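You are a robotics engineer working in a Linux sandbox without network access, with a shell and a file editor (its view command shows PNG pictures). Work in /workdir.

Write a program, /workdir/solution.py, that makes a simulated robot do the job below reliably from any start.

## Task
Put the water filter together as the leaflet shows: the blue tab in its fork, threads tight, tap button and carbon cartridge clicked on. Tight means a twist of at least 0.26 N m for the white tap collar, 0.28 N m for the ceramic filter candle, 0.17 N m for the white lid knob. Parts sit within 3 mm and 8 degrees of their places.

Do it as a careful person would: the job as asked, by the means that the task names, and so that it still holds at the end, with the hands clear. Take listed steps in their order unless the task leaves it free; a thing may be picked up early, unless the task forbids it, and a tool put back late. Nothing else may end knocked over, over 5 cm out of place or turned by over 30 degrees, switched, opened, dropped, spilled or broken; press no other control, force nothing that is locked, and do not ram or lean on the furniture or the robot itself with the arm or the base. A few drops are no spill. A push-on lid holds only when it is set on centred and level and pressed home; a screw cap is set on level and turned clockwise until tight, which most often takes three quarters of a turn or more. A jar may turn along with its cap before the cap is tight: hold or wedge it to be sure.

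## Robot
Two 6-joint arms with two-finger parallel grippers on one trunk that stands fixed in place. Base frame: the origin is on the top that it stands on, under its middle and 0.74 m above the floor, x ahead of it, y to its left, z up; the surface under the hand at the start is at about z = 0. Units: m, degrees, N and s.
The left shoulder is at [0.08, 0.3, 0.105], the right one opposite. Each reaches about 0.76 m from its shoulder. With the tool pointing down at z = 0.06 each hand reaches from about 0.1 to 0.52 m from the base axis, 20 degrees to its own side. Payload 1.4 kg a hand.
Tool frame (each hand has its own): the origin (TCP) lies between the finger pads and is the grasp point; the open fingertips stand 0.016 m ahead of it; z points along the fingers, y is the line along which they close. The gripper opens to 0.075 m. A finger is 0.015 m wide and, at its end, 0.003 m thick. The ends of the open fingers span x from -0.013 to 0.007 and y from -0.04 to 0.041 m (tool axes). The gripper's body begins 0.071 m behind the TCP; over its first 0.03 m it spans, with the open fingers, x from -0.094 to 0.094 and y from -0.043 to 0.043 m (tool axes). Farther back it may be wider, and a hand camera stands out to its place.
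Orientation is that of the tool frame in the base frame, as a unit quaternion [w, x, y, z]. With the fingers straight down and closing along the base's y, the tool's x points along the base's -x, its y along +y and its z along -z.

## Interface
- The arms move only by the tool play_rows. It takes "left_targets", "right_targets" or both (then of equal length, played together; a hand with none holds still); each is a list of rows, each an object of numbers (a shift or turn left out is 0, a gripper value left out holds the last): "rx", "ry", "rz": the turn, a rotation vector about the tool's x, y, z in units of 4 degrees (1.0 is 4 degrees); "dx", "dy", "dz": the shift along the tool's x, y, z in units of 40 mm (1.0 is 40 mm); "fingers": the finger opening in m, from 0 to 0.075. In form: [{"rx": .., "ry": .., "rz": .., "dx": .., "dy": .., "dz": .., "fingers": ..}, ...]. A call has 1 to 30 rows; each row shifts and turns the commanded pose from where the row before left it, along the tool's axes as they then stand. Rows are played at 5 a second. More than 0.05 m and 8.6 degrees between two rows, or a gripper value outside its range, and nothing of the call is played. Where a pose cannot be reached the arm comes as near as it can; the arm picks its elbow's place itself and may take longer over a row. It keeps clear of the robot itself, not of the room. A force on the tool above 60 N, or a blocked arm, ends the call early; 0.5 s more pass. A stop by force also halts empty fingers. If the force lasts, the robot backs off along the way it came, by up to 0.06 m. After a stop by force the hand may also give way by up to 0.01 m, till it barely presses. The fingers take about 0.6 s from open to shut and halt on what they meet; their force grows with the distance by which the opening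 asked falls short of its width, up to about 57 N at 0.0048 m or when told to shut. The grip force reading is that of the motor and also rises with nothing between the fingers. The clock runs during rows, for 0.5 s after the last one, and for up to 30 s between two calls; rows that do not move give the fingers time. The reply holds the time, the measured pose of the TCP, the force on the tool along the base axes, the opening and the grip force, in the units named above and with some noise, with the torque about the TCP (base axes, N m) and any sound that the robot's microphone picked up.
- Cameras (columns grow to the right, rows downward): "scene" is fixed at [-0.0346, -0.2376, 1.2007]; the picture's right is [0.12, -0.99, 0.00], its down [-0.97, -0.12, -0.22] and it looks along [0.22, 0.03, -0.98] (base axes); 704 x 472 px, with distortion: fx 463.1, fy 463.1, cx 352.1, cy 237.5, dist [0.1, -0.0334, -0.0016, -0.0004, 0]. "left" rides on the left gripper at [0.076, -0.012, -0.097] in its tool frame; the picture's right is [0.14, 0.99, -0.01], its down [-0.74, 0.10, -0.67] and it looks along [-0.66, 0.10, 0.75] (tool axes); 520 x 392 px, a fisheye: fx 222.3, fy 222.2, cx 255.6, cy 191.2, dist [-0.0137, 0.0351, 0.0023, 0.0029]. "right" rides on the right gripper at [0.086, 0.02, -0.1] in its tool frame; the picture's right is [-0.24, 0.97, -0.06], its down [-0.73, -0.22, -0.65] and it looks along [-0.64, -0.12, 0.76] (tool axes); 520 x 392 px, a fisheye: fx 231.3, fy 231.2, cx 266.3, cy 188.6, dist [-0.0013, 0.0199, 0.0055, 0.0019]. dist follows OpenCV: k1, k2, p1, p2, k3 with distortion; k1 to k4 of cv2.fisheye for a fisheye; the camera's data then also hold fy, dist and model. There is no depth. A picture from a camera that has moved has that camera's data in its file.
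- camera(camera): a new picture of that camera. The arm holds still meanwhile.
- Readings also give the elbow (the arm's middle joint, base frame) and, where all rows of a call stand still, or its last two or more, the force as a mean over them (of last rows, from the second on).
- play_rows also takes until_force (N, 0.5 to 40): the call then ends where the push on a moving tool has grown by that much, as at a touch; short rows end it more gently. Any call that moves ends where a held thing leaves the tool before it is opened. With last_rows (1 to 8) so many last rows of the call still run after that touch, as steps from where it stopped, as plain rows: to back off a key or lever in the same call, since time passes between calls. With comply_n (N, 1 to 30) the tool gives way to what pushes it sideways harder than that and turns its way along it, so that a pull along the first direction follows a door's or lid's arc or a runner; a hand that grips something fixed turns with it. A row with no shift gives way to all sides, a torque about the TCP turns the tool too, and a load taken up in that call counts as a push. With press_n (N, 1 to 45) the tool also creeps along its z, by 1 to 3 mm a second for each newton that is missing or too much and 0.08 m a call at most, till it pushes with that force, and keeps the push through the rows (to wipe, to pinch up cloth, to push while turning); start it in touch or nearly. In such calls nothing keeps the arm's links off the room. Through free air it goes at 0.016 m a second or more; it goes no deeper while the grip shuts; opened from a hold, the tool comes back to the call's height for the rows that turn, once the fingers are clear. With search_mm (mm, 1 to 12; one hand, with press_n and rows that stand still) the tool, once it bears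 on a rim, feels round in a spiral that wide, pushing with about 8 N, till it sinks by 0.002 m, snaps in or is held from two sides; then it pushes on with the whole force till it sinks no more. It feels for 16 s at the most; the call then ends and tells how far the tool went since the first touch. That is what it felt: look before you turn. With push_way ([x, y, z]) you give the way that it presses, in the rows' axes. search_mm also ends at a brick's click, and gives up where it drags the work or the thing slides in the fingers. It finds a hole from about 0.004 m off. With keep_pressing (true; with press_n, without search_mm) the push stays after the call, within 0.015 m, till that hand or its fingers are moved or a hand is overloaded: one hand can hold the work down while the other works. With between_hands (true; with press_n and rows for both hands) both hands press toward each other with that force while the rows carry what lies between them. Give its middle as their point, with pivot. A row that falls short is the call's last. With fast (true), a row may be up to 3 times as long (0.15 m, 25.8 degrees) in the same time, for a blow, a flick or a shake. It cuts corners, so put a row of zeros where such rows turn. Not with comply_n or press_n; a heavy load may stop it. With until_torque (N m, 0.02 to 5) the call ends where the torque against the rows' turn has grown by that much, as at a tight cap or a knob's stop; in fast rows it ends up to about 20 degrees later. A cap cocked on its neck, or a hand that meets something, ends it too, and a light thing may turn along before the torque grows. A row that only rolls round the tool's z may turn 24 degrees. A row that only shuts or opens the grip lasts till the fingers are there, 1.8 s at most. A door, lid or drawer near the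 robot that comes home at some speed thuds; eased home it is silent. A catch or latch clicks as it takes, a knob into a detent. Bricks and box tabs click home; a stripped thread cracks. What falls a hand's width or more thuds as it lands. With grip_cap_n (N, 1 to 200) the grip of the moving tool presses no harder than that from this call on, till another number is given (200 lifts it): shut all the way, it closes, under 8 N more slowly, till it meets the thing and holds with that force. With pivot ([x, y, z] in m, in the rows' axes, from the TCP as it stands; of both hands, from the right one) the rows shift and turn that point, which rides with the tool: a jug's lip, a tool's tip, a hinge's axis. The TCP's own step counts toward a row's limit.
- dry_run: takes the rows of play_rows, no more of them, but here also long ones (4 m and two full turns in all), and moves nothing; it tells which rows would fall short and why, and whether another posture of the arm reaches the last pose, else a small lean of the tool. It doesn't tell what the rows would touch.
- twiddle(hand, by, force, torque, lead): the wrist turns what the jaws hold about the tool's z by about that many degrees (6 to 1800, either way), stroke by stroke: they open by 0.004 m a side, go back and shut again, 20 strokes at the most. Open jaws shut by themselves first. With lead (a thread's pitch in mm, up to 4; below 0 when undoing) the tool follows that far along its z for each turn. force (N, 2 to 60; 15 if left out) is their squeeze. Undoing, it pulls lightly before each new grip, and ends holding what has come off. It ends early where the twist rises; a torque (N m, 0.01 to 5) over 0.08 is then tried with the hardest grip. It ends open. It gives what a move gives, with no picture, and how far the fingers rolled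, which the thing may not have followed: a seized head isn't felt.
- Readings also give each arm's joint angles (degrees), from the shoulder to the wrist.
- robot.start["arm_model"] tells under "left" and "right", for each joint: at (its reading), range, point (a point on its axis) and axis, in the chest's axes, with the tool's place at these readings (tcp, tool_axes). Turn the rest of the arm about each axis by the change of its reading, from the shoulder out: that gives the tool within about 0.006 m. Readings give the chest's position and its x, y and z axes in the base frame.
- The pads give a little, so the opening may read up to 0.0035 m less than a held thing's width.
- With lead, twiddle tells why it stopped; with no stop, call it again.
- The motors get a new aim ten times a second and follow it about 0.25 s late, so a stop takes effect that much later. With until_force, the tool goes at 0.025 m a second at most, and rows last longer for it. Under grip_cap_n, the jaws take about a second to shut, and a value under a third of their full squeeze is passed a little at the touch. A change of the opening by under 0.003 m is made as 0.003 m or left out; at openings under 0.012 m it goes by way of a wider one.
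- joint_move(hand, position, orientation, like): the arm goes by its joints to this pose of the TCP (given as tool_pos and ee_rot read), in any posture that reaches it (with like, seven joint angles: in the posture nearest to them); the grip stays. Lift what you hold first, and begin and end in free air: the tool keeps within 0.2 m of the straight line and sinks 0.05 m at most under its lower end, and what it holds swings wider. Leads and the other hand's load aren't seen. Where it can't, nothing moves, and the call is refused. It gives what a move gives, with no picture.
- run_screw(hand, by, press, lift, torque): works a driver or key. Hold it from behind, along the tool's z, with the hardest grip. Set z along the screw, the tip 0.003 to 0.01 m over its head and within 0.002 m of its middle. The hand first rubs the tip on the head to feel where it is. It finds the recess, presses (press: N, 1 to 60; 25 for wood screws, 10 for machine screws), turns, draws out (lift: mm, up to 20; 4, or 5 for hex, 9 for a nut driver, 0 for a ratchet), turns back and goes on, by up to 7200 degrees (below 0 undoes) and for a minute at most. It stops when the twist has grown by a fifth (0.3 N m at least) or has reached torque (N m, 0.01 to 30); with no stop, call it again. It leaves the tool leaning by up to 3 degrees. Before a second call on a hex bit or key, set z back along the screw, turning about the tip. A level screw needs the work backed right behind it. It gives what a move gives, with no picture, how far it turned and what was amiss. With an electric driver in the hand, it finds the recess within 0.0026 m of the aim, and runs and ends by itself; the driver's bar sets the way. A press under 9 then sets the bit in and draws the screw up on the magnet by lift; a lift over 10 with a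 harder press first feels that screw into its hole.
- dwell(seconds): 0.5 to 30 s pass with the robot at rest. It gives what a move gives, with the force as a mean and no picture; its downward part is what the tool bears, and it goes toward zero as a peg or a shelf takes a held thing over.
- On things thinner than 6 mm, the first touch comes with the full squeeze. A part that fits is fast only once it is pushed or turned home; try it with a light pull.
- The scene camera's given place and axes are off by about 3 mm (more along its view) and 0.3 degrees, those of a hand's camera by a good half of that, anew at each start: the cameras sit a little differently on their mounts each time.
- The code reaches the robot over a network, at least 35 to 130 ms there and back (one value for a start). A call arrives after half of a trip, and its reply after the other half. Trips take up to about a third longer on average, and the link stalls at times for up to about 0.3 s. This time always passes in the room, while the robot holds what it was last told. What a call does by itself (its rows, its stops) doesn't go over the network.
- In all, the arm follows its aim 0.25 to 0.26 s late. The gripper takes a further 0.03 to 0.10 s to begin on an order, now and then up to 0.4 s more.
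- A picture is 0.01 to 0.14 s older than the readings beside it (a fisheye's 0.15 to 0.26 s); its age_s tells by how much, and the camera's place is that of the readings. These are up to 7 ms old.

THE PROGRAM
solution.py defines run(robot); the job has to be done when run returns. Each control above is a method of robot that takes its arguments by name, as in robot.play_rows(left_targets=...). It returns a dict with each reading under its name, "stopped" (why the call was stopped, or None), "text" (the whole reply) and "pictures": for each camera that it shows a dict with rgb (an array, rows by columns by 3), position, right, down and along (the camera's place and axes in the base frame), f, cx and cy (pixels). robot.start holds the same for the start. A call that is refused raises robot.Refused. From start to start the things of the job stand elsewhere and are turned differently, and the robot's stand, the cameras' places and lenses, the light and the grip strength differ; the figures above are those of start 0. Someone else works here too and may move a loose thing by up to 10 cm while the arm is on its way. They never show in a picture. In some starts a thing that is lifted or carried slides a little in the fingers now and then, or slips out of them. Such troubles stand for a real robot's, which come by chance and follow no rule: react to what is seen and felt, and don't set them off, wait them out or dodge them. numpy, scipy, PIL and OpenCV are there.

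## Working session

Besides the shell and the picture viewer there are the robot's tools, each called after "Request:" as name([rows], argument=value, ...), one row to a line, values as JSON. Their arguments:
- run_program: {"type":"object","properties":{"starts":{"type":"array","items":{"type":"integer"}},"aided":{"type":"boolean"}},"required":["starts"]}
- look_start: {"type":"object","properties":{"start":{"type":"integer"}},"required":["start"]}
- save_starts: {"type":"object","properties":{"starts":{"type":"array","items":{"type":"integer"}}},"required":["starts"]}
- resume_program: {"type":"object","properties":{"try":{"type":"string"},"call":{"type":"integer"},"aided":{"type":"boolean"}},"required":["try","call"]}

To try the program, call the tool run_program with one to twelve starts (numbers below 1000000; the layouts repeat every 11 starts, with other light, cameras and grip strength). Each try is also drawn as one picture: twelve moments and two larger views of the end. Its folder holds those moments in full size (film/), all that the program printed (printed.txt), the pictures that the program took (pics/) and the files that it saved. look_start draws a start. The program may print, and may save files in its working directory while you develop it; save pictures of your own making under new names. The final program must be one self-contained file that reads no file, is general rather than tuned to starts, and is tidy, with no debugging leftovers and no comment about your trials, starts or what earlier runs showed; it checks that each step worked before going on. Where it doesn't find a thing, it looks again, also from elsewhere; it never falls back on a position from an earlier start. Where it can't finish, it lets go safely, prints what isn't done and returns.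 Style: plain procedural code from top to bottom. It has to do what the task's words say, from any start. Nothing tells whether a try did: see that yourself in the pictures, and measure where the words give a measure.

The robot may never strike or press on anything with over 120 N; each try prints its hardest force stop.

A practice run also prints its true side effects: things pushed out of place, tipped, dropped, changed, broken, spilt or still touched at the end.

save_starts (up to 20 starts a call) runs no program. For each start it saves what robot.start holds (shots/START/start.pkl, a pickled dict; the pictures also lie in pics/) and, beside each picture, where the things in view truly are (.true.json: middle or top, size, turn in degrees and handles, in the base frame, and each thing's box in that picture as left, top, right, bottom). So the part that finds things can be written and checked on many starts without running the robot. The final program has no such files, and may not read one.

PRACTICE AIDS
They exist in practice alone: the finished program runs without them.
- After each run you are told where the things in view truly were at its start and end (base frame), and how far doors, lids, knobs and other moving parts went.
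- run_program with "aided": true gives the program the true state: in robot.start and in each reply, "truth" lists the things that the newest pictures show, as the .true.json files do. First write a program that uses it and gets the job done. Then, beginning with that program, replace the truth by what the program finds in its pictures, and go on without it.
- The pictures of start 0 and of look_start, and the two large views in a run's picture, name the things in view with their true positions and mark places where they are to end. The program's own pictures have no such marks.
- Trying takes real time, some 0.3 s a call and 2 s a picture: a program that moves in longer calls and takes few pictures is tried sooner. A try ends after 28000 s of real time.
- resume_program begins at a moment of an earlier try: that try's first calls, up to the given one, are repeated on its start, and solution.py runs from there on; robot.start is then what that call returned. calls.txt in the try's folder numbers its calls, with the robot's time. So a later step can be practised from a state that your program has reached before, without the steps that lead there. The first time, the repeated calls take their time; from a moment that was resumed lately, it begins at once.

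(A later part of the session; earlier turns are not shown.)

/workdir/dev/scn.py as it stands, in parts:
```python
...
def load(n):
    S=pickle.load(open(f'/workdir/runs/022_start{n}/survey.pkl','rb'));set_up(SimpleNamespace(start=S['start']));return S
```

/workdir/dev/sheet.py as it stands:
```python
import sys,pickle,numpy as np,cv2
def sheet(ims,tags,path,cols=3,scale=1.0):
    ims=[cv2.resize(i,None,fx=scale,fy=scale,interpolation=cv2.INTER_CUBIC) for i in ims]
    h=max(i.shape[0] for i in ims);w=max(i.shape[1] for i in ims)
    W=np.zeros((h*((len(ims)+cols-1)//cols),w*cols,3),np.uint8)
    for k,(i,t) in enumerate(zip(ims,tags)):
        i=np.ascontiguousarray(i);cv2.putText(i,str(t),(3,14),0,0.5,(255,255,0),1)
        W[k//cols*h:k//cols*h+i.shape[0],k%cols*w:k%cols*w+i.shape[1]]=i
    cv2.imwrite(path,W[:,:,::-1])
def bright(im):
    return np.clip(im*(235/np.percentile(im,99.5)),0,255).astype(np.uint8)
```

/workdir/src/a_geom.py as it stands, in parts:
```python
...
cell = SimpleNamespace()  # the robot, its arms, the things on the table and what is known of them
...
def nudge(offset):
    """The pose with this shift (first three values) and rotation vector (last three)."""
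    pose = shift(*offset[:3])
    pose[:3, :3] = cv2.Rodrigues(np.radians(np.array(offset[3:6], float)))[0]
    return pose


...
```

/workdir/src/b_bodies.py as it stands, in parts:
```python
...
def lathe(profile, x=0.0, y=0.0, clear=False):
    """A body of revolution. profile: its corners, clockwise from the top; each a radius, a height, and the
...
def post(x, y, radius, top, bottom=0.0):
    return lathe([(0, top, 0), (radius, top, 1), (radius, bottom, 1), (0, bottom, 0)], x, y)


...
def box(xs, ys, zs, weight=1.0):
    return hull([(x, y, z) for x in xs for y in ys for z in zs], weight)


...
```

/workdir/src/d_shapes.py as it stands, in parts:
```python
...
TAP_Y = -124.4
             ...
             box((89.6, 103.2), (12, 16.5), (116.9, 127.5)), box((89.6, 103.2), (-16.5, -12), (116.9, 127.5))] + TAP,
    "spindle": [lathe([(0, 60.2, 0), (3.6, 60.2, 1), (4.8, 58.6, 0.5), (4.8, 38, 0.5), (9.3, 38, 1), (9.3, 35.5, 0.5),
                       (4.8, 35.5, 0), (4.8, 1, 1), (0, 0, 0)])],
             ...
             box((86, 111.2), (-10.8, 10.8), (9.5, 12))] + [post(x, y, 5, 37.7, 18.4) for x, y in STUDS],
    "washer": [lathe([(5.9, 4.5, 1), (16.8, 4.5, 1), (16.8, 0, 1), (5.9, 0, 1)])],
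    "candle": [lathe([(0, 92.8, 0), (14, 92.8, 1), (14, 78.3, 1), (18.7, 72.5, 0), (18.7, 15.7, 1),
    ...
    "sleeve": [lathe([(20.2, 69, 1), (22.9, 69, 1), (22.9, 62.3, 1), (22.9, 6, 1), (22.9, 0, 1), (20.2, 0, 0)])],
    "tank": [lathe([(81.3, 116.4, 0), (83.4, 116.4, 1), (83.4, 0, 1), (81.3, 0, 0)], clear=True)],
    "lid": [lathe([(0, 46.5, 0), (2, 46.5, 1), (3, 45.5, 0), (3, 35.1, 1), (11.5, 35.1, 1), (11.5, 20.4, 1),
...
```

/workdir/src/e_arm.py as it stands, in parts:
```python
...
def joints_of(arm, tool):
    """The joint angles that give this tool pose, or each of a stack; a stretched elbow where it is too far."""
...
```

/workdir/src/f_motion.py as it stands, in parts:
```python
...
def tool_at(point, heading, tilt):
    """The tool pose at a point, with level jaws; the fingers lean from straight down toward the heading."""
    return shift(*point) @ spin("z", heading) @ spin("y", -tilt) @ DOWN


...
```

```bash
cd /workdir && cat src/k_build.py src/z_run.py dev/hooks.py dev/mk.sh exp/e23.py dev/shp.py; cat /tmp/b.py
```

```text
# ---------------------------------------------------------------- building the filter

TWISTS = {"collar": (0.26, 5, 8), "candle": (0.28, 5, 20), "knob": (0.17, 8, 20)}  # tight twist; pushes: running, tightening
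PUSHES = {"seal": (4.6, 23.2, (12, 20)), "button": (18, 6, (20, 28, 34, 40, 45)), "carbon": (29.6, 6, (20, 28, 34, 40, 45))}


def align(plan, seat, height):
    """Brings the load to this height above its seat, by eye. Gives the tool's pose with the load in its seat."""
    arm, thing = plan.arm, plan.arm.load

    def goal():
        return cell.base.pose @ seat @ spin("z", plan.put * (thing.kind != "deck")) @ inv(thing.hold)

    travel(arm, shift(z=height + 6) @ goal())
    for count in range(4):
        if not check_hold(see_base(arm)):
            raise Trouble(f"the {thing.kind} does not show in the fingers")
        off = offset_of(inv(cell.base.pose @ seat) @ true_tool(arm) @ inv(goal()) @ cell.base.pose @ seat)
        if count and norm(off[:2]) < 0.6 and norm(off[3:]) < 1.2:
            break
        move(arm, shift(z=height) @ goal())
    return goal()


def turn_rows(arm, centre, degrees):
    """Rows that swing the tool round an upright axis."""
    count = int(abs(degrees) / 8) + 1
    turns = shift(*centre) @ spin("z", np.arange(1, count + 1) * degrees / count) @ shift(*-centre)
    return rows_through(arm, joints_for(arm, turns @ true_tool(arm)))


def feel_round(arm):
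    """Rubs the load round in wider and wider circles, till it sinks. Tells whether it did."""
    start, led = true_tool(arm)[:3, 3], np.zeros(3)
    axes = np.array([push_way(arm, way) for way in np.eye(3)])
    for radius in (2.5, 3.5, 4.5, 5.5, 7.0):
        points = circle(radius, 0, 10)
        play(arm, [row(step @ axes) for step in np.diff([led, *points, points[0]], axis=0)], press_n=4, push_way=push_way(arm))
        led, gone = points[0], true_tool(arm)[:3, 3] - start
        if gone[2] < -1.7:
            break
    play(arm, [row((gone * (1, 1, 0) - led) @ axes)], press_n=4, push_way=push_way(arm))
    return gone[2] < -1.7


def put_in(plan, seat):
    """Lowers the load into its place, as far as it goes with a light push."""
    arm, kind = plan.arm, plan.arm.load.kind
    spec = PARTS[kind]
    enough = spec.rests * cell.size + 2.5
    for _ in range(3):
        goal = align(plan, seat, (spec.rim - spec.seat) * cell.size + 6)
        if not spec.squeeze:
            move(arm, shift(z=spec.rests * cell.size) @ goal, 3.0)
            return
        left = lower(arm, goal)
        if left > (4.8 if kind == "deck" else enough) and feel_round(arm):
            left = lower(arm, goal)
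        for degrees in (2.5, -5, 7.5, -10) if kind == "deck" else ():
            if left > enough:
                play(arm, turn_rows(arm, cell.base.pose[:3, 3], degrees) + [row()] * 2, press_n=4, push_way=push_way(arm))
                left = true_tool(arm)[2, 3] - goal[2, 3]
        if left < enough:
            return
        rise(arm, (spec.rim - spec.seat) * cell.size + 12 - left)
        loosen(BASE, (1.5, 1.5, 1))
    raise Trouble(f"the {kind} does not go into its place")


def push_home(kind, seat):
    """Pushes the part down with the fingertips, harder and harder; one that clicks on, till it clicks. Gives the arm."""
    top, opening, forces = PUSHES[kind]

    def tips(turn, tilt, height=0):
        return (cell.base.pose @ seat @ shift(z=top + height) @ grow(1 / cell.size) @ spin("z", turn)
                @ spin("y", -tilt) @ DOWN @ shift(-5.5, 0, -16))

    start = PARTS[kind].rests + 8
    arm, tilt, turn, _ = best_hand(tips, (8, 14, 20, 28, 36, 44), (0, start + 10), opening, False)
    park(other(arm))
    travel(arm, tips(turn, tilt, start + 10))
    see_base(arm)
    set_fingers(arm, opening * cell.size, 3, grip_cap_n=200)
    settle(arm, tips(turn, tilt, start), 0.4)
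    inward = -apply(cell.base.pose, seat[:3, 3] * (1, 1, 0)) + cell.base.pose[:3, 3]
    lower(arm, tips(turn, tilt), 6)
    for force in forces:
        press(arm, force, 5, inward / 900 - UP)
        if clicked():
            break
    rise(arm, HOVER)
    set_fingers(arm, 45, 2)
    return arm


def clicked():
    return "snap" in cell.heard or "click" in cell.heard


def twist(arm, kind, centre, degrees):
    """Turns the part in the fingers clockwise, by this much at most. Tells whether it is tight now."""
    tight, push, hard_push = TWISTS[kind]
    start = true_tool(arm)
    if not play(arm, turn_rows(arm, centre, -degrees), press_n=push, push_way=push_way(arm), until_torque=0.55 * tight):
        return False
    for count in range(15):
        if -offset_of(true_tool(arm) @ inv(start))[5] > degrees - 4 or count > 2 and arm.torque[2] < 0.6 * tight:
            break
        play(arm, turn_rows(arm, centre, -3.5) + [row()], press_n=hard_push, push_way=push_way(arm))
        if arm.torque[2] > 1.45 * tight + 0.05:
            return True
    return False


def screw(kind, seat):
    """Screws the part down, stroke by stroke, till it is tight. Gives the arm."""
    name = "candle's top" if kind == "candle" else kind
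    width = PARTS[name].width * cell.size

    def grasp(turn, tilt, height=3):
        return grasp_of(name, cell.base.pose @ seat @ shift(z=height), turn, tilt)

    arm, tilt, turn, stroke = best_hand(grasp, PARTS[name].tilts, (0, 20), width + 14, True)
    park(other(arm))
    travel(arm, grasp(turn, tilt, 30), width + 14)
    for _ in range(int(1700 / stroke)):
        loosen(BASE, (1, 1, 0.3))
        see_base(arm)
        rows = rows_through(arm, joints_for(arm, line(true_tool(arm), grasp(turn, tilt), 8.0)))
        play(arm, rows + [row(), row(fingers=width - 8)], grip_cap_n=200)
        if not width - 5 < arm.opening < width + 4:
            raise Trouble(f"the fingers missed the {kind}")
        done = twist(arm, kind, apply(cell.base.pose, seat[:3, 3]), stroke)
        if arm.force[2] > 12:
            press(arm, 3, 3)
        if done:
            let_go(arm)
            return arm
        back = offset_of(grasp(turn, tilt) @ inv(true_tool(arm)))[5]
        turns = np.linspace(turn - back, turn, int(abs(back) / 14) + 2)[1:]
        play(arm, [row(fingers=width + 14)] + rows_through(arm, joints_for(arm, grasp(turns, tilt, 4)), pace=1.8), fast=True)
    rise(arm, HOVER)
    raise Trouble(f"the {kind} does not get tight")


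def seat_check(arm, kind, seat):
    """How far the part sits off its seat, as a shift and a turn; None if it does not show there."""
    loosen(BASE, (1.5, 1.5, 1))
    wide = kind in ("deck", "tank", "lid")
    view = snap(arm)
    locate(view, cell.base)
    spread = [1.0, 1.0, 3, 1.5, 1.5, 3 if kind == "deck" else 0.01] if wide else [0.7, 0.7, 4, 3, 3, 0.01]
    screen = screen_for(view, cell.base) + placed(cell.built, cell.base.pose)
    found = fit(view, SHAPES[kind], cell.base.pose @ seat, spread, screen)
    return offset_of(inv(cell.base.pose @ seat) @ found.pose) if found.score > LEAST else None


def show_on_filter(loose=()):
    """Gives the filter the shape of what is built, and of a part that rests on it still loose."""
    cell.base.shape, cell.base.face = cell.built + list(loose), cell.built[cell.covered:] + list(loose)


def add_to_filter(kind, seat, off):
    """From now on the part belongs to the filter's shape. What comes on a wide part goes by where that part lies."""
    if kind in ("deck", "tank", "lid"):
        play_in_seat = shift(*off[:2]) @ spin("z", off[5])
        cell.base.pose, cell.built = cell.base.pose @ play_in_seat, placed(cell.built, inv(play_in_seat))
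    cell.covered = len(cell.built) if kind in ("deck", "lid") else cell.covered
    cell.built = cell.built + placed(SHAPES[kind], seat)
    cell.fitted.append(kind)
    show_on_filter()


def place(kind, seat):
    """Brings a part to its seat and lets go of it. Gives the arm, and whether the part is fast already."""
    plan = fetch(kind, cell.base.pose @ seat)
    arm, thing, cell.heard = plan.arm, plan.arm.load, ""
    loosen(BASE, (0.4, 0.4, 0.15))
    put_in(plan, seat)
    fast = twist(arm, kind, apply(cell.base.pose, seat[:3, 3]), plan.stroke) if kind in TWISTS else kind not in PUSHES or clicked()
    cell.things.remove(thing)
    show_on_filter(placed(SHAPES[kind], seat @ shift(z=0 if fast else PARTS[kind].rests / 2)))
    let_go(arm)
    return arm, fast


def fasten(kind, seat, arm, fast):
    """Pushes or screws the part home unless it is fast, and checks that it sits in its place."""
    if not fast:
        arm = screw(kind, seat) if kind in TWISTS else push_home(kind, seat)
    show_on_filter(placed(SHAPES[kind], seat) * (kind in TWISTS))
    off = seat_check(arm, kind, seat)
    if off is None or abs(off[2]) > 2.5:
        raise Trouble(f"the {kind} is not in its place")
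    add_to_filter(kind, seat, off)


# ---------------------------------------------------------------- the job

ATTEMPTS = 6
STEPS = [(kind, stud) for kind in PARTS if kind in MARKS for stud in range(MARKS[kind][0])]


def begin(robot):
    set_up(robot)
    first = overview(prepare(robot.start["pictures"]["scene"]))
    cell.clutter = [box((-100, 900), (-1200, 1200), (-10, 130)), box((600, 900), (-1200, 1200), (0, 400))]
    for arm in cell.arms:
        rise(arm, 50)
    survey(MARKS, [first])
    cell.studs = sorted(STUDS, key=lambda stud: -sum(norm(apply(cell.base.pose, (*stud, 0)) - arm.foot[:3, 3]) for arm in cell.arms))


def put_aside(arm):
    """Sets the load down on the bare table."""
    thing = arm.load
    turns = np.zeros(1) if thing.lying or thing.kind == "deck" else TURNS
    for pose in free_places(thing):
        merit = merits(arm, pose @ spin("z", turns) @ inv(thing.hold), (0, HOVER), arm.opening + 13, obstacles())
        if merit.max() > 8:
            return set_down(arm, pose, turns[merit.argmax()])
    raise Trouble(f"there is no room to set the {thing.kind} down")


def recover(kind):
    """After a mishap: lifts the hands clear, finds all things anew and sets down what a hand still holds."""
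    for arm in cell.arms:
        if arm.load and not check_hold(snap(arm)) and arm.opening < PARTS[arm.load.kind].width * cell.size - 5:
            arm.load = None
        if not arm.load:
            set_fingers(arm, arm.opening + 13, 3)
        rise(arm, 60)
    survey([kind])
    for arm in cell.arms:
        if arm.load:
            put_aside(arm)


def do_step(kind, stud):
    """Fits one part, with some more tries if anything goes wrong."""
    seat, hand = seat_of(kind, stud), None
    for attempt in range(ATTEMPTS):
        try:
            if attempt:
                recover(kind)
                hand = hand if missing(kind) else None
            hand = hand or place(kind, seat)
            return fasten(kind, seat, *hand)
        except Trouble as trouble:
            print(f"{kind}: {trouble}")
    raise Trouble(f"the {kind} could not be fitted")


def run(robot):
    try:
        begin(robot)
        for kind, stud in STEPS:
            do_step(kind, stud)
        print("The filter is put together.")
    except Trouble as trouble:
        print(f"Stopped: {trouble}. Not done:", ", ".join(kind for kind, _ in STEPS[len(cell.fitted):]))
    for arm in cell.arms:
        park(arm)


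# ================================================================ DEV HOOKS
import pickle,json,sys,time
np.set_printoptions(precision=1,suppress=True,linewidth=200)
NAMES={'filter base':'base','red tap seal':'seal','tap spindle':'spindle','mineral stone cartridge':'mineral','candle deck':'deck','black rubber washer':'washer','blue mesh sleeve':'sleeve','clear upper tank':'tank','blue filter lid':'lid','white tap collar':'collar','blue tap button':'button','black carbon cartridge':'carbon','ceramic filter candle':'candle','white lid knob':'knob'}
DEV=SimpleNamespace(crops=[],tags=[],n=0,truth=[],fits=[],spent={},calls=0,t0=time.time())
def P(*a):
    print(f"[{DEV.calls}|{cell.reply.get('time_s',0):.0f}]",*[round(x,2) if isinstance(x,(float,np.floating)) else x for x in a])
def dev_crop(v,items,size=300,margin=12):
    px=[project(v,Q,e[0],e[1])[0] for Q,e in items if len(e[0])] or [np.zeros((1,2))];al=np.concatenate(px);al=al[sample(v.valid,al[None])[0]>0]
    if len(al)<3: al=np.array([[0,0],v.valid.shape[::-1]])
    c=(al.max(0)+al.min(0))/2;r=(al.max(0)-al.min(0)).max()/2+margin;z=size/2/r
    M=np.array([[-z,0,z*c[0]+size/2],[0,-z,z*c[1]+size/2]]) if v.model=='fisheye' else np.array([[z,0,-z*c[0]+size/2],[0,z,-z*c[1]+size/2]])
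    im=cv2.warpAffine(np.clip(v.rgb*190,0,255).astype(np.uint8),M,(size,size),flags=cv2.INTER_CUBIC)
    for p in px:
        for u in p@M[:,:2].T+M[:,2]: cv2.circle(im,tuple(np.round(np.clip(u,-999,999)*8).astype(int).tolist()),6,(255,0,0),-1,cv2.LINE_AA,3)
    return im
_fit=fit
def fit(view,shape,pose,spread,screen):
    f=_fit(view,shape,pose,spread,screen)
    if view.model=='fisheye':
        who=sys._getframe(1).f_code.co_name
        im=dev_crop(view,[(f.pose,visible_edges(view,shape,f.pose,screen))])
        cv2.putText(im,f"{len(DEV.crops)} c{DEV.calls} {who[:8]} {f.score:.2f} v{norm(f.values):.1f}",(2,12),0,0.42,(255,255,0),1)
        DEV.crops.append(im)
        DEV.fits.append(dict(call=DEV.calls,pic=DEV.n,cam=view.pose.copy(),shape=shape,pose=pose,spread=spread,screen=screen,found=f,who=sys._getframe(2).f_code.co_name if who=='best_fit' else who,truth=DEV.truth))
    return f
def dev_save():
    for k in range(0,len(DEV.crops),20):
        ims=DEV.crops[k:k+20];W=np.zeros((300*((len(ims)+4)//5),1500,3),np.uint8)
        for i,im in enumerate(ims): W[i//5*300:i//5*300+300,i%5*300:i%5*300+300]=im
        cv2.imwrite(f'fits{k//20:02d}.jpg',W[:,:,::-1],[cv2.IMWRITE_JPEG_QUALITY,88])
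class Spy:
    def __init__(s,r): s.r=r;s.start=r.start;s.Refused=r.Refused;DEV.truth=r.start.get('truth',[])
    def __getattr__(s,k):
        def call(**kw):
            DEV.calls+=1;t=time.time();t1=cell.reply['time_s'] if hasattr(cell,'reply') else 0;out=getattr(s.r,k)(**kw)
            key=k+('+press' if 'press_n' in kw else '')+('+load' if any(a.load for a in cell.arms) and k!='camera' else '');e=DEV.spent.setdefault(key,[0,0,0]);e[0]+=1;e[1]+=time.time()-t;e[2]+=out.get('time_s',t1)-t1
            if out.get('truth'): DEV.truth=out['truth']
            DEV.n+=k=='camera'
            odd=[l for l in out['text'].split('\n') if l.strip() and not l.startswith(('time_s','left_','right_','left joints','right joints','chest '))]
            odd+=[f'{q}={out[q]}' for q in out if q not in('stopped','text','truth','pictures') and not q.startswith(('time_s','left','right','chest '))]
            if k!='camera' and (odd or out['stopped']): P('  >>',(' | '.join(odd) or out['stopped']).replace("; the commanded pose now lies on the row's line, as far along as the tool got",'')[:330])
            return out
        return call
def truth(kind):
    return [(np.array(t['centre'])*1000,t['tilt'],t['yaw'],t['foot_top_z']) for t in DEV.truth if NAMES.get(t['name'])==kind]
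def the(kind): return [t for t in cell.things if t.kind==kind][0]
def keep(name='state.pkl',**more):
    pickle.dump({k:v for k,v in vars(cell).items() if k not in('robot','reply')}|{'dev':dict(calls=DEV.calls,truth=DEV.truth,**more)},open(f'{name}','wb'));P('KEPT',name)
def restore(robot,path):
    vars(cell).update(pickle.load(open('/workdir/runs/'+path,'rb')));cell.robot=robot;note(robot.start);DEV.calls=cell.dev['calls'];DEV.truth=DEV.truth or cell.dev['truth'];return cell.dev
def brief(x):
    if isinstance(x,SimpleNamespace):
        if hasattr(x,'merit'): return f'plan({x.arm.name} w{x.way} t{x.tilt:.0f} {x.pick:.0f}>{x.put:.0f} s{x.stroke} m{x.merit:.0f})'
        if hasattr(x,'score'): return f'fit({x.score:.2f} v{norm(x.values):.1f})'
        if hasattr(x,'kind'): return f'{x.kind}{x.pose[:3,3].round()}'
        return getattr(x,'name','view')
    if isinstance(x,np.ndarray): return str((x[:3,3] if x.shape==(4,4) else x).round(1)) if x.size<17 else 'arr'
    if isinstance(x,(float,np.floating)): return f'{x:.1f}'
    if isinstance(x,(tuple,list)): return '('+' '.join(map(brief,x))+')'
    return 'fn' if callable(x) else str(x)[:30]
def trace(name,extra=None):
    f=globals()[name]
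    def g(*a,**k):
        out=f(*a,**k);P(name,*[brief(x) for x in a],*[f'{q}={brief(v)}' for q,v in k.items()],'->',brief(out),*([extra(*a)] if extra else []));return out
    globals()[name]=g
def arm_state(arm,*a): return f'F{arm.force} T{np.round(arm.torque,2).tolist()} o{arm.opening:.1f} z{true_tool(arm)[2,3]:.1f}'
def base_truth():
    t=truth('base')
    if not t: return ''
    return f'base est {cell.base.pose[:3,3]} {bearing(cell.base.pose[:3,0]):.1f} size {cell.size:.3f} true {t[0][0]} tilt {t[0][1]} yaw {t[0][2]} {t[0][3]}'
for _n,_e in (('next_carry',None),('go_above',None),('lower',arm_state),('press',arm_state),('grip',arm_state),('twist',arm_state),('best_hand',None),('seat_check',None),('set_down',None),('calibrate',lambda a:base_truth()),
              ('check_hold',lambda v:f'slid {offset_of(inv(v.arm.load.grasped)@v.arm.load.hold)}'),('align',lambda p,*a:f'off {(true_tool(p.arm)@p.arm.load.hold-cell.base.pose@a[0])[:3,3]} lean {lean(true_tool(p.arm)@p.arm.load.hold):.1f}'),
              ('survey',lambda *a:f'missing {[k for k in MARKS if missing(k)]}')): trace(_n,_e)
_run=globals().get('run')
def run(robot):
    import traceback
    real=sys.stdout;sys.stdout=open('log.txt','w',buffering=1)
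    try: experiment(Spy(robot))
    except Exception as e:
        traceback.print_exc(file=sys.stdout);print(repr(e)[:100],file=real)
    finally:
        pickle.dump(DEV.fits,open('fits.pkl','wb'))
        dev_save();print('real',round(time.time()-DEV.t0),'cpu',round(time.process_time()),{k:[round(x) for x in e] for k,e in DEV.spent.items()})
def steps(first,last):
    for i in range(first,last):
        P('=== STEP',i,STEPS[i]);do_step(*STEPS[i]);P(base_truth(),truth(STEPS[i][0]));keep(f's{i+1}.pkl')
_place=place
def place(kind,seat):
    out=_place(kind,seat)
    if not out[1]: keep(f'p{len(cell.fitted)}.pkl',arm=out[0].name)
    return out
trace('feel_round',arm_state)
_see_base=see_base
def see_base(arm):
    v=_see_base(arm);fr=sys._getframe(1)
    if fr.f_code.co_name=='screw':
        kind,seat=fr.f_locals['kind'],fr.f_locals['seat']
        f=_fit(v,SHAPES[kind],cell.base.pose@seat,[0.7,0.7,4,3,3,0.01],screen_for(v,cell.base)+placed(cell.built,cell.base.pose))
        P('  part',round(f.score,2),offset_of(inv(cell.base.pose@seat)@f.pose)[:5],'base',cell.base.pose[:3,3],round(bearing(cell.base.pose[:3,0]),1),[(t[0].tolist(),t[2]) for t in truth('deck')+[x for x in truth(kind) if x[0][2]>70]])
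    return v
_play=play
def play(arm,rows,**k):
    out=_play(arm,rows,**k);fr=sys._getframe(1)
    if fr.f_code.co_name=='feel_round': P('  rub',true_tool(arm)[:3,3]-fr.f_locals['start'],arm_state(arm))
    if fr.f_code.co_name=='twist' and 'until_torque' not in k: P('  tw',round(offset_of(true_tool(arm)@inv(fr.f_locals['start']))[5],1),arm_state(arm))
    return out
import os
START=int(os.getcwd().split('start')[-1]) if 'start' in os.getcwd() else -1
for _k,_s in SHAPES.items():
    for _i,_b in enumerate(_s): _b['id']=(_k,_i)
#!/bin/bash
cd /workdir && cat src/*.py dev/hooks.py "$1" > solution.py && python3 -m py_compile solution.py && echo built
def experiment(robot):
    begin(robot)
    steps(6,7)
    if START!=7: steps(7,16)
    steps(16,19)
ATTEMPTS=2
# parametric shapes for the bundle adjustment
PAR=dict(
 base=dict(f=44.9,s0=28.2,s1=32,sh=51.3,Rf=84.1,Rb=88.2,r=81.5,R=84,H=119.5,d=124.4,tb=5.3,tn=10.4,th=88.7,ts=71.5,tR=14.7,t0=38,fx1=103.2,fy=16.5,fi=12,fz0=102.5,fz1=116.9,fz2=127.5,px=89.6),
 deck=dict(H=44.1,rp=8.4,h=18.8,r1=80.3,b=1.0,e1=12.6,e0=7.4,R=87,c=0.7,sr=45.2,s0=5,sh=37.7,tx=111.2,ty=10.8,t1=12,t0=9.5),
 candle=dict(H=92.8,rc=14,hs=78.3,R=18.7,s=72.5,b=15.7,Rb=18.7),
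 tank=dict(r=81.5,R=84,h=116),
 lid=dict(H=46.5,r=3,hb=35.1,rb=11.5,h0=20.4,R=86.8,e1=11.9,e0=6.9),
 knob=dict(H=28.5,m=27.3,R=17.3,e1=24.8,e0=17.6,r=11.7),
 sleeve=dict(r=20.2,h=69,R=22.9,b1=62.3,b0=6),
 washer=dict(r=5.9,h=4.5,R=16.8),
)
def build(n,p):
    g=type('o',(),p)
    if n=='base': return [lathe([(0,g.f,0),(g.s0,g.f,.5),(g.s0,g.sh,1),(g.s1,g.sh,.5),(g.s1,g.f,1),(g.Rf,g.f,0),(g.Rb,0,1),(0,0,0)]),
        lathe([(g.r,g.H,0),(g.R,g.H,0),(g.R,g.f,0),(g.r,g.f,0)],clear=True),box((-9,9),(-111,-83),(44,62),0),box((83.4,g.fx1),(-g.fy,g.fy),(g.fz0,g.fz1)),
        box((g.px,g.fx1),(g.fi,g.fy),(g.fz1,g.fz2)),box((g.px,g.fx1),(-g.fy,-g.fi),(g.fz1,g.fz2)),
        lathe([(g.tb,g.th,1),(g.tn,g.th,1),(g.tn,g.ts,.5),(g.tR,g.ts,1),(g.tR,g.t0,1),(4.5,g.t0,0),(4.5,22,.5),(0,22,0),(0,50,0),(g.tb,50,0)],0,-g.d)]
    if n=='deck': return [lathe([(0,g.H,0),(g.rp,g.H,1),(g.rp,g.h,1),(g.r1-g.b,g.h,0),(g.r1,g.h-g.b,.7),(g.r1,g.e1,.3),(g.R-g.c,g.e1,0),(g.R,g.e1-g.c,.3),(g.R,g.e0,1),(80.3,g.e0,0),(80.3,0,0),(0,0,0)]),
        box((86,g.tx),(-g.ty,g.ty),(g.t0,g.t1))]+[post(g.sr*np.cos(a),g.sr*np.sin(a),g.s0,g.sh,g.h) for a in np.radians([60,180,300])]
    if n=='candle': return [lathe([(0,g.H,0),(g.rc,g.H,1),(g.rc,g.hs,1),(g.R,g.s,0),(g.R,g.b,1),(g.Rb,0,1),(5.3,0,1),(5.3,14,0),(0,14,0)])]
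    if n=='tank': return [lathe([(g.r,g.h,0),(g.R,g.h,0),(g.R,0,0),(g.r,0,0)],clear=True)]
    if n=='lid': return [lathe([(0,g.H,0),(g.r-1,g.H,1),(g.r,g.H-1,0),(g.r,g.hb,1),(g.rb,g.hb,1),(g.rb,g.h0,1),(g.R,g.e1,1),(g.R,g.e0,1),(80,g.e0,0),(80,0,0),(0,0,0)])]
    if n=='knob': return [lathe([(0,g.H,0),(10,g.m,0),(g.R,g.e1,1),(g.R,g.e0,.5),(g.r,g.e0,0),(g.r,0,1),(0,0,0)])]
    if n=='sleeve': return [lathe([(g.r,g.h,1),(g.R,g.h,1),(g.R,g.b1,1),(g.R,g.b0,1),(g.R,0,1),(g.r,0,0)])]
    if n=='washer': return [lathe([(g.r,g.h,1),(g.R,g.h,1),(g.R,0,1),(g.r,0,1)])]
def load_pic(path):
    d=json.load(open(path[:-4]+'.json'));d['rgb']=cv2.imread(path)[:,:,::-1].copy();return d
def load_fits(run):
    F=pickle.load(open(f'/workdir/runs/{run}/fits.pkl','rb'));pics=[p for p in sorted(glob.glob(f'/workdir/runs/{run}/pics/*.png'),key=lambda p:int(os.path.basename(p).split('_')[0])) if not os.path.basename(p).startswith('000')]
    for f in F: f['path']=pics[f['pic']-1];f['run']=run;f['kinds']=sorted({b['id'][0] for b in f['shape']})
    return F
_V={}
def view_of(f):
    if f['path'] not in _V:
        if len(_V)>150: _V.clear()
        _V[f['path']]=prepare(load_pic(f['path']))
    v=SimpleNamespace(**vars(_V[f['path']]));v.pose=f['cam'];return v
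def adjust(kind,F,fixed=(),sig=1.0,its=5):
    p=dict(PAR[kind]);keys=[k for k in p if k not in fixed];x0=np.array([p[k] for k in keys],float);x=x0.copy();poses=[f['found'].pose for f in F]
    for it in range(its):
        mk=lambda x:build(kind,p|dict(zip(keys,x)))
        S=mk(x);SS=[mk(x+1e-3*e) for e in np.eye(len(x))];H=np.eye(len(x))/sig**2;g=-(x-x0)/sig**2;res=[];sc=[]
        for i,f in enumerate(F):
            v=view_of(f)
            for _ in range(2):
                r=refine(v,visible_edges(v,S,poses[i],f['screen']),poses[i],np.diag([3,3,3,2,2,2.]),np.zeros(6),(2,1.5));poses[i]=r.pose
            sc.append(r.score);Q=poses[i];eye=apply(inv(Q),v.pose[:3,3]);pt,w,wt=outline(S,eye,3.5/v.f);ok=~hidden(placed(S,Q)+f['screen'],apply(Q,pt),v.pose[:3,3])
            px,nr=project(v,Q,pt[ok],w[ok]);off,cl=edge_offsets(v,px,nr,2 if it<2 else 1.5)
            J=[]
            for s in SS:
                q=outline(s,eye,3.5/v.f)[0]
                d=((to_pixels(v,apply(inv(v.pose)@Q,q[ok]))-px)*nr).sum(1)*1e3 if len(q)==len(pt) else 0*off
                J.append(np.where(np.abs(d)<20,d,0))
            J=np.array(J).T;K=np.einsum('ni,nik->nk',nr,pixel_slopes(v,Q,np.eye(6),np.zeros(6),pt[ok]))
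            t=cl*wt[ok]/(1+(off/0.7)**2)**2;t*=3/(1+t.sum()/60)
            A=K.T@(K*t[:,None])+np.eye(6)*0.05;B=J.T@(K*t[:,None])
            H+=J.T@(J*t[:,None])-B@inv(A)@B.T;g+=J.T@(t*off)-B@inv(A)@K.T@(t*off);res.append((t*off**2).sum()/t.sum())
        x=x+np.linalg.solve(H,g)*1.3;print(it,'rms',np.sqrt(np.mean(res)).round(3),'score',np.mean(sc).round(3))
    print(', '.join(f'{k}={a:.1f}({s:.1f})' for k,a,s in zip(keys,x,np.sqrt(np.diag(inv(H))))))
    return mk(x),poses
exec(open('/workdir/dev/lib.py').read());exec(open('/workdir/dev/shp.py').read())
F=load_fits('032_start1')
adjust('base',F,fixed=('R',))
```

View /workdir/start0/pics/000_scene.png

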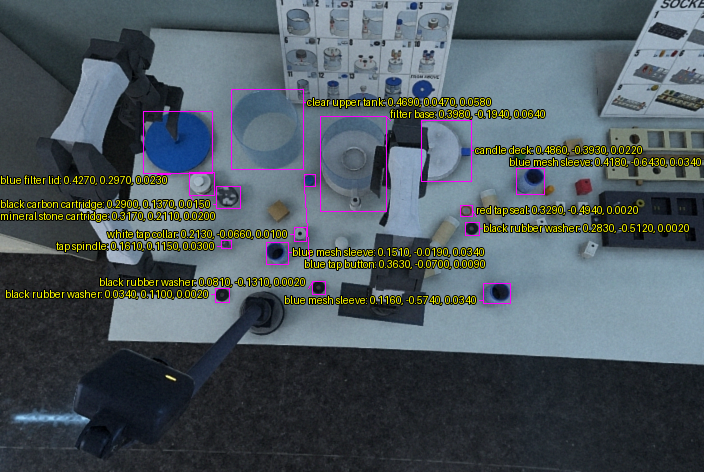

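```bash
cd /workdir && ls runs/029_start7 runs/029_start7/film | head -40; cat dev/lib.py dev/scn.py; cat /tmp/t6.py; tail -40 runs/029_start7/log.txt | cut -c1-260
```

```text
runs/029_start7:
calls.txt
film
film.png
fits00.jpg
fits01.jpg
fits02.jpg
pics
printed.txt
s7.pkl
solution.py

runs/029_start7/film:
00_0s.png
01_10s.png
02_48s.png
03_60s.png
04_72s.png
05_85s.png
06_104s.png
07_119s.png
08_134s.png
09_151s.png
10_182s.png
11_196s.png
import sys,glob,pickle,json,time,os
for f in sorted(glob.glob('/workdir/src/[a-y]_*.py')): exec(compile(open(f).read(),f,'exec'))
np.set_printoptions(precision=2,suppress=True,linewidth=170)
sys.path.insert(0,'/workdir/dev')
from sheet import sheet,bright
def crop(v,items,size=380,margin=10,whole=False):
    px=[project(v,P,e[0],e[1])[0] for P,e in items];al=np.concatenate(px);al=al[sample(v.valid,al[None])[0]>0] if len(al) else al
    if len(al)<3 or whole: al=np.array([[0,0],v.valid.shape[::-1]])
    c=(al.max(0)+al.min(0))/2;r=(al.max(0)-al.min(0)).max()/2+margin;z=size/2/r
    M=np.array([[-z,0,z*c[0]+size/2],[0,-z,z*c[1]+size/2]]) if v.model=='fisheye' else np.array([[z,0,-z*c[0]+size/2],[0,z,-z*c[1]+size/2]])
    im=cv2.warpAffine(np.clip(v.rgb*190,0,255).astype(np.uint8),M,(size,size),flags=cv2.INTER_CUBIC)
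    for p,col in zip(px,[(255,0,0),(0,255,0),(255,255,0),(0,255,255)]*9):
        for u in p@M[:,:2].T+M[:,2]: cv2.circle(im,tuple(np.round(u*8).astype(int).tolist()),8,col,-1,cv2.LINE_AA,3)
    return im
exec(open('/workdir/dev/lib.py').read())
NAMES={'filter base':'base','red tap seal':'seal','tap spindle':'spindle','mineral stone cartridge':'mineral','candle deck':'deck','black rubber washer':'washer','blue mesh sleeve':'sleeve','clear upper tank':'tank','blue filter lid':'lid','white tap collar':'collar','blue tap button':'button','black carbon cartridge':'carbon','ceramic filter candle':'candle','white lid knob':'knob'}
def truths(T):
    b=[t for t in T if t['name']=='filter base'][0];s=b['size'][1]/0.226;z0=b['foot_top_z'][0]*1000
    return s,[(NAMES[t['name']],shift(t['centre'][0]*1000,t['centre'][1]*1000,z0)@spin('z',t['yaw'])@grow(s)@{'base':shift(-8,26),'deck':shift(-12,0)}.get(NAMES[t['name']],np.eye(4))) for t in T if t['name'] in NAMES]
def load(n):
    S=pickle.load(open(f'/workdir/runs/022_start{n}/survey.pkl','rb'));set_up(SimpleNamespace(start=S['start']));return S
exec(open('/workdir/dev/scn.py').read());exec(open('/workdir/src/z_run.py').read().split('def begin')[0])
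for n in map(int,sys.argv[1:]):
    S=load(n);vars(cell).update(pickle.load(open(f'/tmp/cell{n}.pkl','rb')));cell.clutter[1]['pose'][0,2]=0.2;s,T=truths(S['truth']);out=[];t0=time.time()
    for k,q in T:
        if missing(k) and k!='candle' and all(norm(q[:2,3]-t.pose[:2,3])>25 for t in cell.things): cell.things.append(new_thing(k,q))
    for kind,stud in STEPS:
        seat=seat_of(kind,stud);loose=[t for t in cell.things if t.kind==kind];tag='none'
        if loose:
            PL=[planner(t,cell.base.pose@seat,True) for t in loose]
            ways=[(p,t) for t,pl in zip(loose,PL) if (p:=pl(t.pose))];tag=''
            if not ways:
                for t,pl in zip(loose,PL):
                    if stop:=stopover(t,pl):
                        t.pose=stop[0];tag=f'VIA{stop[1].arm.name[0]}{stop[1].merit:.0f}t{stop[1].tilt:.0f}w{stop[1].way}r{stop[1].pick:.0f}({t.pose[0,3]:.0f},{t.pose[1,3]:.0f})';ways=[(pl(t.pose),t)];break
            if ways:
                p,t=max(ways,key=lambda w:w[0].merit);tag+=f'{p.arm.name[0]}{p.merit:.0f}t{p.tilt:.0f}'+(f'/{p.stroke:.0f}' if p.stroke else '');cell.things.remove(t)
            else: tag='FAIL'+str([t.pose[:2,3].round() for t in loose]);cell.things.remove(loose[0])
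        add_to_filter(kind,seat,np.zeros(6));out.append(kind[:3]+':'+tag)
    print(n,cell.base.pose[:2,3].round(),f'{time.time()-t0:.0f}s',' '.join(out),flush=True)tail: cannot open 'runs/029_start7/log.txt' for reading: No such file or directory
```

```bash
cd /workdir && cut -c1-250 runs/029_start7/printed.txt | tail -50
```

```text
[43|94] === STEP 16 ('tank', 0)
[43|94] next_carry tank [392.5 200.9 121.9] -> (tank[489. 385.   1.] plan(left w0 t56 20>110 sFalse m34) None)
[47|100] go_above tank[492. 389.   1.] plan(left w0 t56 20>110 sFalse m34) -> True
[51|106] grip left tank 57 0 -> None F[ 0.4 -0.1  0.2] T[0.0, -0.08, -0.01] o3.4 z110.3
tank: the filter's base is not where it was seen
[55|110] check_hold view -> fit(0.48 v2.3) slid [-2.4  1.2 -0.4  0.1 -0.3 -1.2]
[61|121] survey (tank) -> None missing []
[63|134] check_hold view -> fit(0.45 v2.4) slid [-2.6  1.8 -1.   0.5 -0.4 -1.4]
[64|138] press left 4 14 -> 18.2 F[0.1 0.1 1.6] T[0.0, 0.4, -0.04] o3.0 z111.1
[65|140] press left 4 5 -> 0.2 F[0.3 0.3 3.9] T[0.02, 0.31, -0.05] o3.0 z110.9
[65|140] lower left [484.   15.1 105.8] -> 5.1 F[0.3 0.3 3.9] T[0.02, 0.31, -0.05] o3.0 z110.9
[69|144] set_down left [460.  -60.    0.6] -20.0 -> None
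[69|144] next_carry tank [390.7 200.3 121.7] -> (tank[461. -60.   0.] plan(left w180 t56 -50>80 sFalse m34) None)
[72|148] go_above tank[461. -60.  -0.] plan(left w180 t56 -50>80 sFalse m34) -> True
[75|153] grip left tank 57 0 -> None F[ 0.2 -0.   0.6] T[-0.03, 0.03, 0.03] o3.0 z109.8
[79|158] check_hold view -> fit(0.42 v1.9) slid [-2.  -1.5 -0.8 -0.3 -0.   0.9]
[81|160] check_hold view -> fit(0.43 v1.9) slid [-1.9 -1.5 -0.8 -0.3 -0.   0.8]
[83|162] check_hold view -> fit(0.44 v1.9) slid [-2.  -1.5 -1.  -0.3  0.   0.8]
[85|163] check_hold view -> fit(0.42 v2.0) slid [-1.9 -1.6 -0.9 -0.3 -0.1  0.8]
[85|163] align plan(left w180 t56 -50>80 sFalse m34) [  0.    0.  125.2] 108.9 -> [346.8 135.2 232.3] off [  0.1  -0.1 109.1] lean 0.3
[86|171] press left 4 30 -> 80.5 F[ 1.4 -0.8  0.9] T[-0.04, 0.05, -0.05] o3.0 z260.5
[87|175] press left 4 17 -> 20.7 F[ 0.2 -0.8  3. ] T[0.21, 0.29, 0.09] o3.0 z239.8
[88|176] press left 4 6 -> -0.2 F[-0.7 -0.2  4.6] T[0.23, 0.33, 0.1] o3.0 z240.0
[88|176] lower left [346.8 135.2 232.3] -> 7.7 F[-0.7 -0.2  4.6] T[0.23, 0.33, 0.1] o3.0 z240.0
[89|179]   rub [ 3.8 -0.9 -0.4] F[-1.2  0.7  5.3] T[0.26, 0.37, 0.12] o3.0 z239.7
[90|182]   rub [ 5.2 -1.4 -0.1] F[-2.1 -0.7  6. ] T[0.4, 0.5, 0.12] o3.0 z239.9
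[91|185]   rub [ 7.4 -2.6  0.1] F[-2.8 -1.2  6.6] T[0.48, 0.58, 0.2] o3.0 z240.1
[92|188]   rub [ 8.6 -3.   0.2] F[-2.5 -0.7  7.5] T[0.61, 0.67, 0.24] o3.0 z240.2
[93|191]   rub [ 9.2 -3.5  0.1] F[-3.4 -1.5  7.5] T[0.53, 0.68, 0.22] o3.0 z240.1
[94|191]   rub [11.1 -5.4 -0.5] F[-2.6  0.5  4.9] T[0.38, 0.52, 0.07] o3.0 z239.6
[94|191] feel_round left -> False F[-2.6  0.5  4.9] T[0.38, 0.52, 0.07] o3.0 z239.6
tank: the filter's base is not where it was seen
real 229 cpu 42 {'play_rows': [29, 37, 84], 'camera': [25, 15, 0], 'play_rows+load': [24, 46, 56], 'play_rows+press+load': [20, 74, 56]}
Traceback (most recent call last):
  File "solution.py", line 1756, in run
    try: experiment(Spy(robot))
         ~~~~~~~~~~^^^^^^^^^^^^
  File "solution.py", line 1788, in experiment
    steps(16,19)
    ~~~~~^^^^^^^
  File "solution.py", line 1761, in steps
    P('=== STEP',i,STEPS[i]);do_step(*STEPS[i]);P(base_truth(),truth(STEPS[i][0]));keep(f's{i+1}.pkl')
                             ~~~~~~~^^^^^^^^^^^
  File "solution.py", line 1667, in do_step
    raise Trouble(f"the {kind} could not be fitted")
<run_path>.Trouble: the tank could not be fitted
```

View /workdir/runs/029_start7/fits01.jpg

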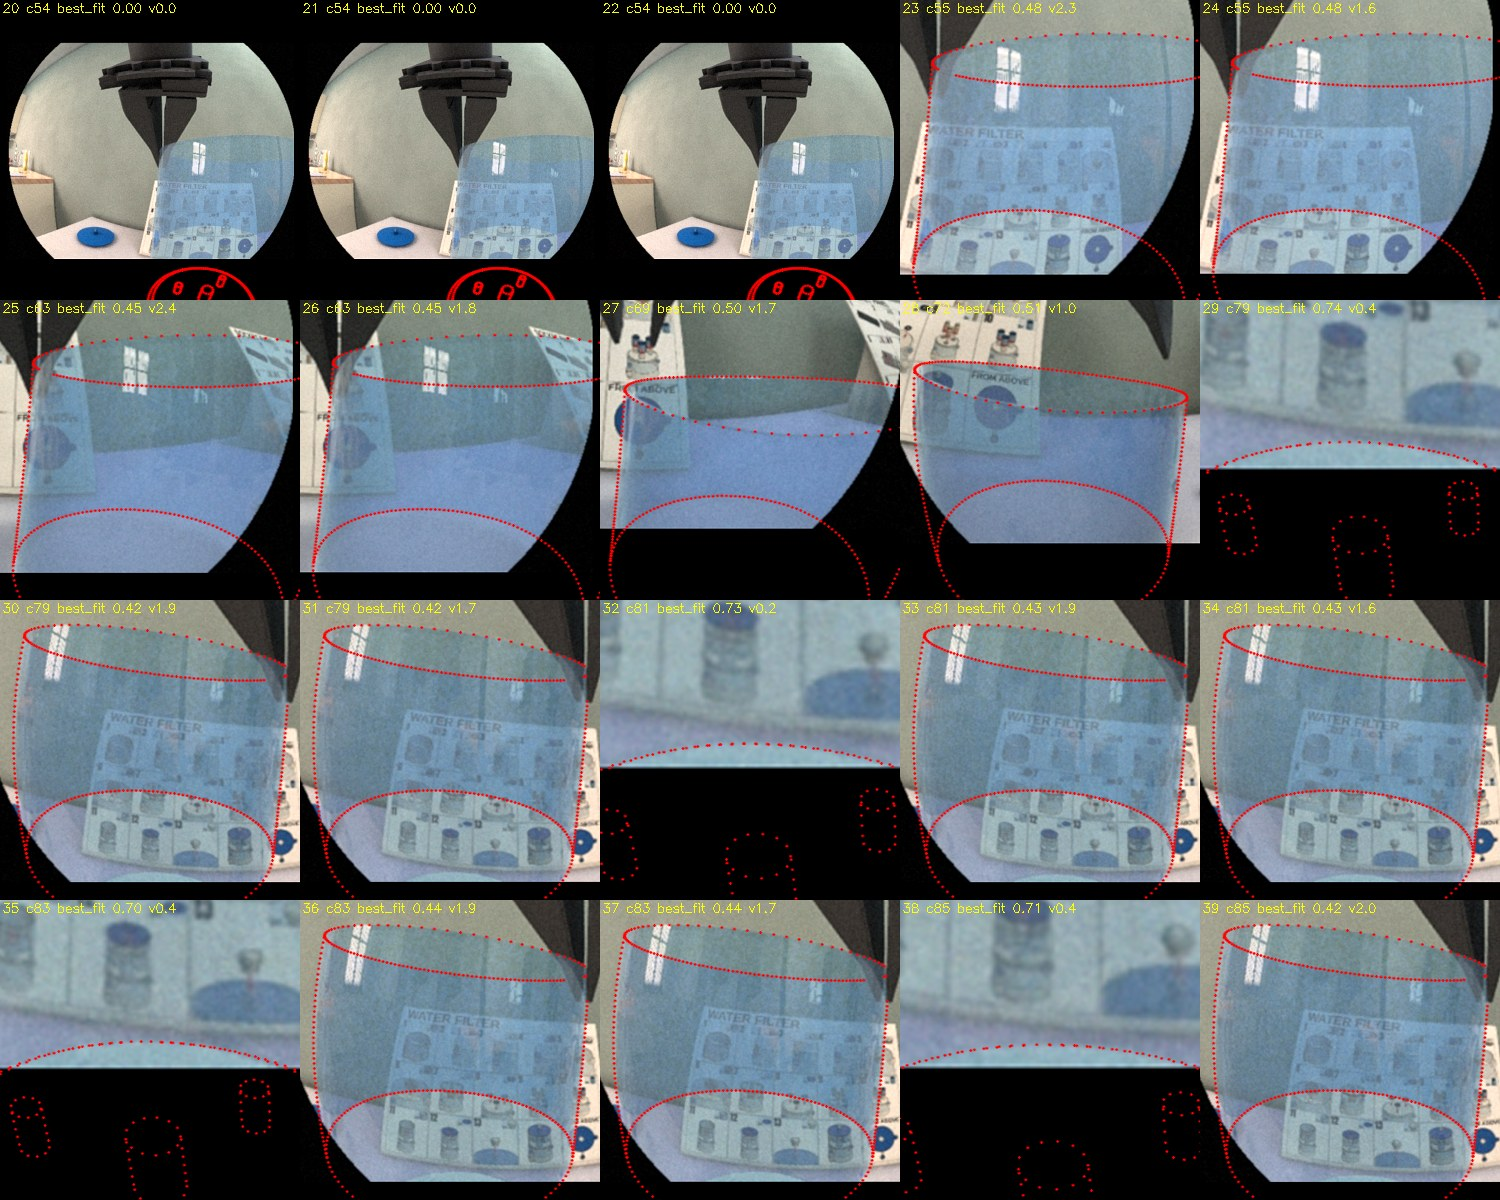

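```bash
cd /workdir && cp -r src old/src_0400 && python3 - <<'E'
import re
p='src/d_shapes.py';s=open(p).read()
a=s.index('TAP_Y =');b=s.index('    "spindle"')
s=s[:a]+'''TAP_Y = -124.2
STUDS = [(45.2 * np.cos(a), 45.2 * np.sin(a)) for a in np.radians([60, 180, 300])]
TAP = [lathe([(5.4, 88.6, 1), (10.3, 88.6, 1), (10.3, 71.8, 0.5), (14.7, 71.8, 1), (14.7, 38.2, 1), (4.5, 38.2, 0),
              (4.5, 22, 0.5), (0, 22, 0), (0, 50, 0), (5.4, 50, 0)], 0, TAP_Y)]
SHAPES = {
    "base": [lathe([(0, 44.9, 0), (28, 44.9, 0.5), (28, 51.1, 1), (32.4, 51.1, 0.5), (32.4, 44.9, 1), (83.6, 44.9, 0),
                    (88.5, 0, 1), (0, 0, 0)]),
             lathe([(82, 119.5, 0), (84, 119.5, 0), (84, 44.9, 0), (82, 44.9, 0)], clear=True),
             box((-9, 9), (-111, -83), (44, 62), 0), box((83.4, 103.1), (-16.3, 16.3), (102.2, 117.2)),
             box((89.6, 103.1), (11.9, 16.3), (117.2, 127.2)), box((89.6, 103.1), (-16.3, -11.9), (117.2, 127.2))] + TAP,
'''+s[b:]
a=s.index('    "deck"');b=s.index('    "washer"')
s=s[:a]+'''    "deck": [lathe([(0, 44.1, 0), (8.4, 44.1, 1), (8.4, 18.8, 1), (79.3, 18.8, 0), (80.3, 17.8, 0.7), (80.3, 12.6, 0.3),
                    (86.3, 12.6, 0), (87, 11.9, 0.3), (87, 7.4, 1), (80.3, 7.4, 0), (80.3, 0, 0), (0, 0, 0)]),
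             box((86, 111.2), (-10.8, 10.8), (9.5, 12))] + [post(x, y, 5, 37.7, 18.8) for x, y in STUDS],
'''+s[b:]
s=s.replace('(81.3, 116.4, 0), (83.4, 116.4, 1), (83.4, 0, 1), (81.3, 0, 0)','(82, 116, 0), (84, 116, 0), (84, 0, 0), (82, 0, 0)')
open(p,'w').write(s)
E
cat > /tmp/h.py <<'E'
exec(open('/workdir/dev/scn.py').read())
S=load(1)
for arm in cell.arms:
  for tilt,h,z in ((0,0,60),(20,0,130),(30,40,150),(64,0,200),(64,40,200),(56,-40,240),(45,0,300)):
    T=tool_at((400,200*arm.side,z),h,tilt)
    print(arm.name,tilt,h,[ (joints_of(arm,T@nudge([0,0,0,1.5,0,s*1.5]))-joints_of(arm,T))[[0,4,5]] for s in (1,-1)])
E
python3 /tmp/h.py; ls /tmp/*.py; ls runs/022_start1
```

```text
left 0 0 [array([-0.45, -1.46, -1.95]), array([-0.77, -1.45,  0.74])]
left 20 0 [array([-0.52, -1.62, -2.03]), array([-0.89, -1.73,  0.62])]
left 30 40 [array([-0.26, -0.86, -2.4 ]), array([-0.44, -0.88,  0.4 ])]
left 64 0 [array([-0.72, -2.11, -1.98]), array([-1.24, -2.56,  0.75])]
left 64 40 [array([-0.14, -0.79, -4.12]), array([-0.24, -0.8 , -1.33])]
left 56 -40 [array([-0.59, -1.85, -2.22]), array([-1.01, -2.19,  0.48])]
left 45 0 [array([-0.63, -1.89, -2.07]), array([-1.08, -2.19,  0.58])]
right 0 0 [array([0.44, 1.44, 1.95]), array([ 0.77,  1.45, -0.73])]
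right 20 0 [array([0.51, 1.6 , 2.04]), array([ 0.89,  1.73, -0.61])]
right 30 40 [array([0.53, 1.63, 2.11]), array([ 0.9 ,  1.79, -0.55])]
right 64 0 [array([0.7 , 2.08, 2.01]), array([ 1.21,  2.53, -0.73])]
right 64 40 [array([0.63, 1.98, 2.13]), array([ 1.08,  2.35, -0.58])]
right 56 -40 [array([0.15, 0.68, 3.56]), array([0.27, 0.76, 0.73])]
right 45 0 [array([0.62, 1.86, 2.1 ]), array([ 1.07,  2.17, -0.57])]
/tmp/a.py
/tmp/an.py
/tmp/an2.py
/tmp/b.py
/tmp/cs.py
/tmp/h.py
/tmp/sc.py
/tmp/sc2.py
/tmp/t.py
/tmp/t1.py
/tmp/t2.py
/tmp/t3.py
/tmp/t4.py
/tmp/t5.py
/tmp/t6.py
/tmp/t7.py
/tmp/t8.py
calls.txt
film.png
printed.txt
solution.py
survey.pkl
```

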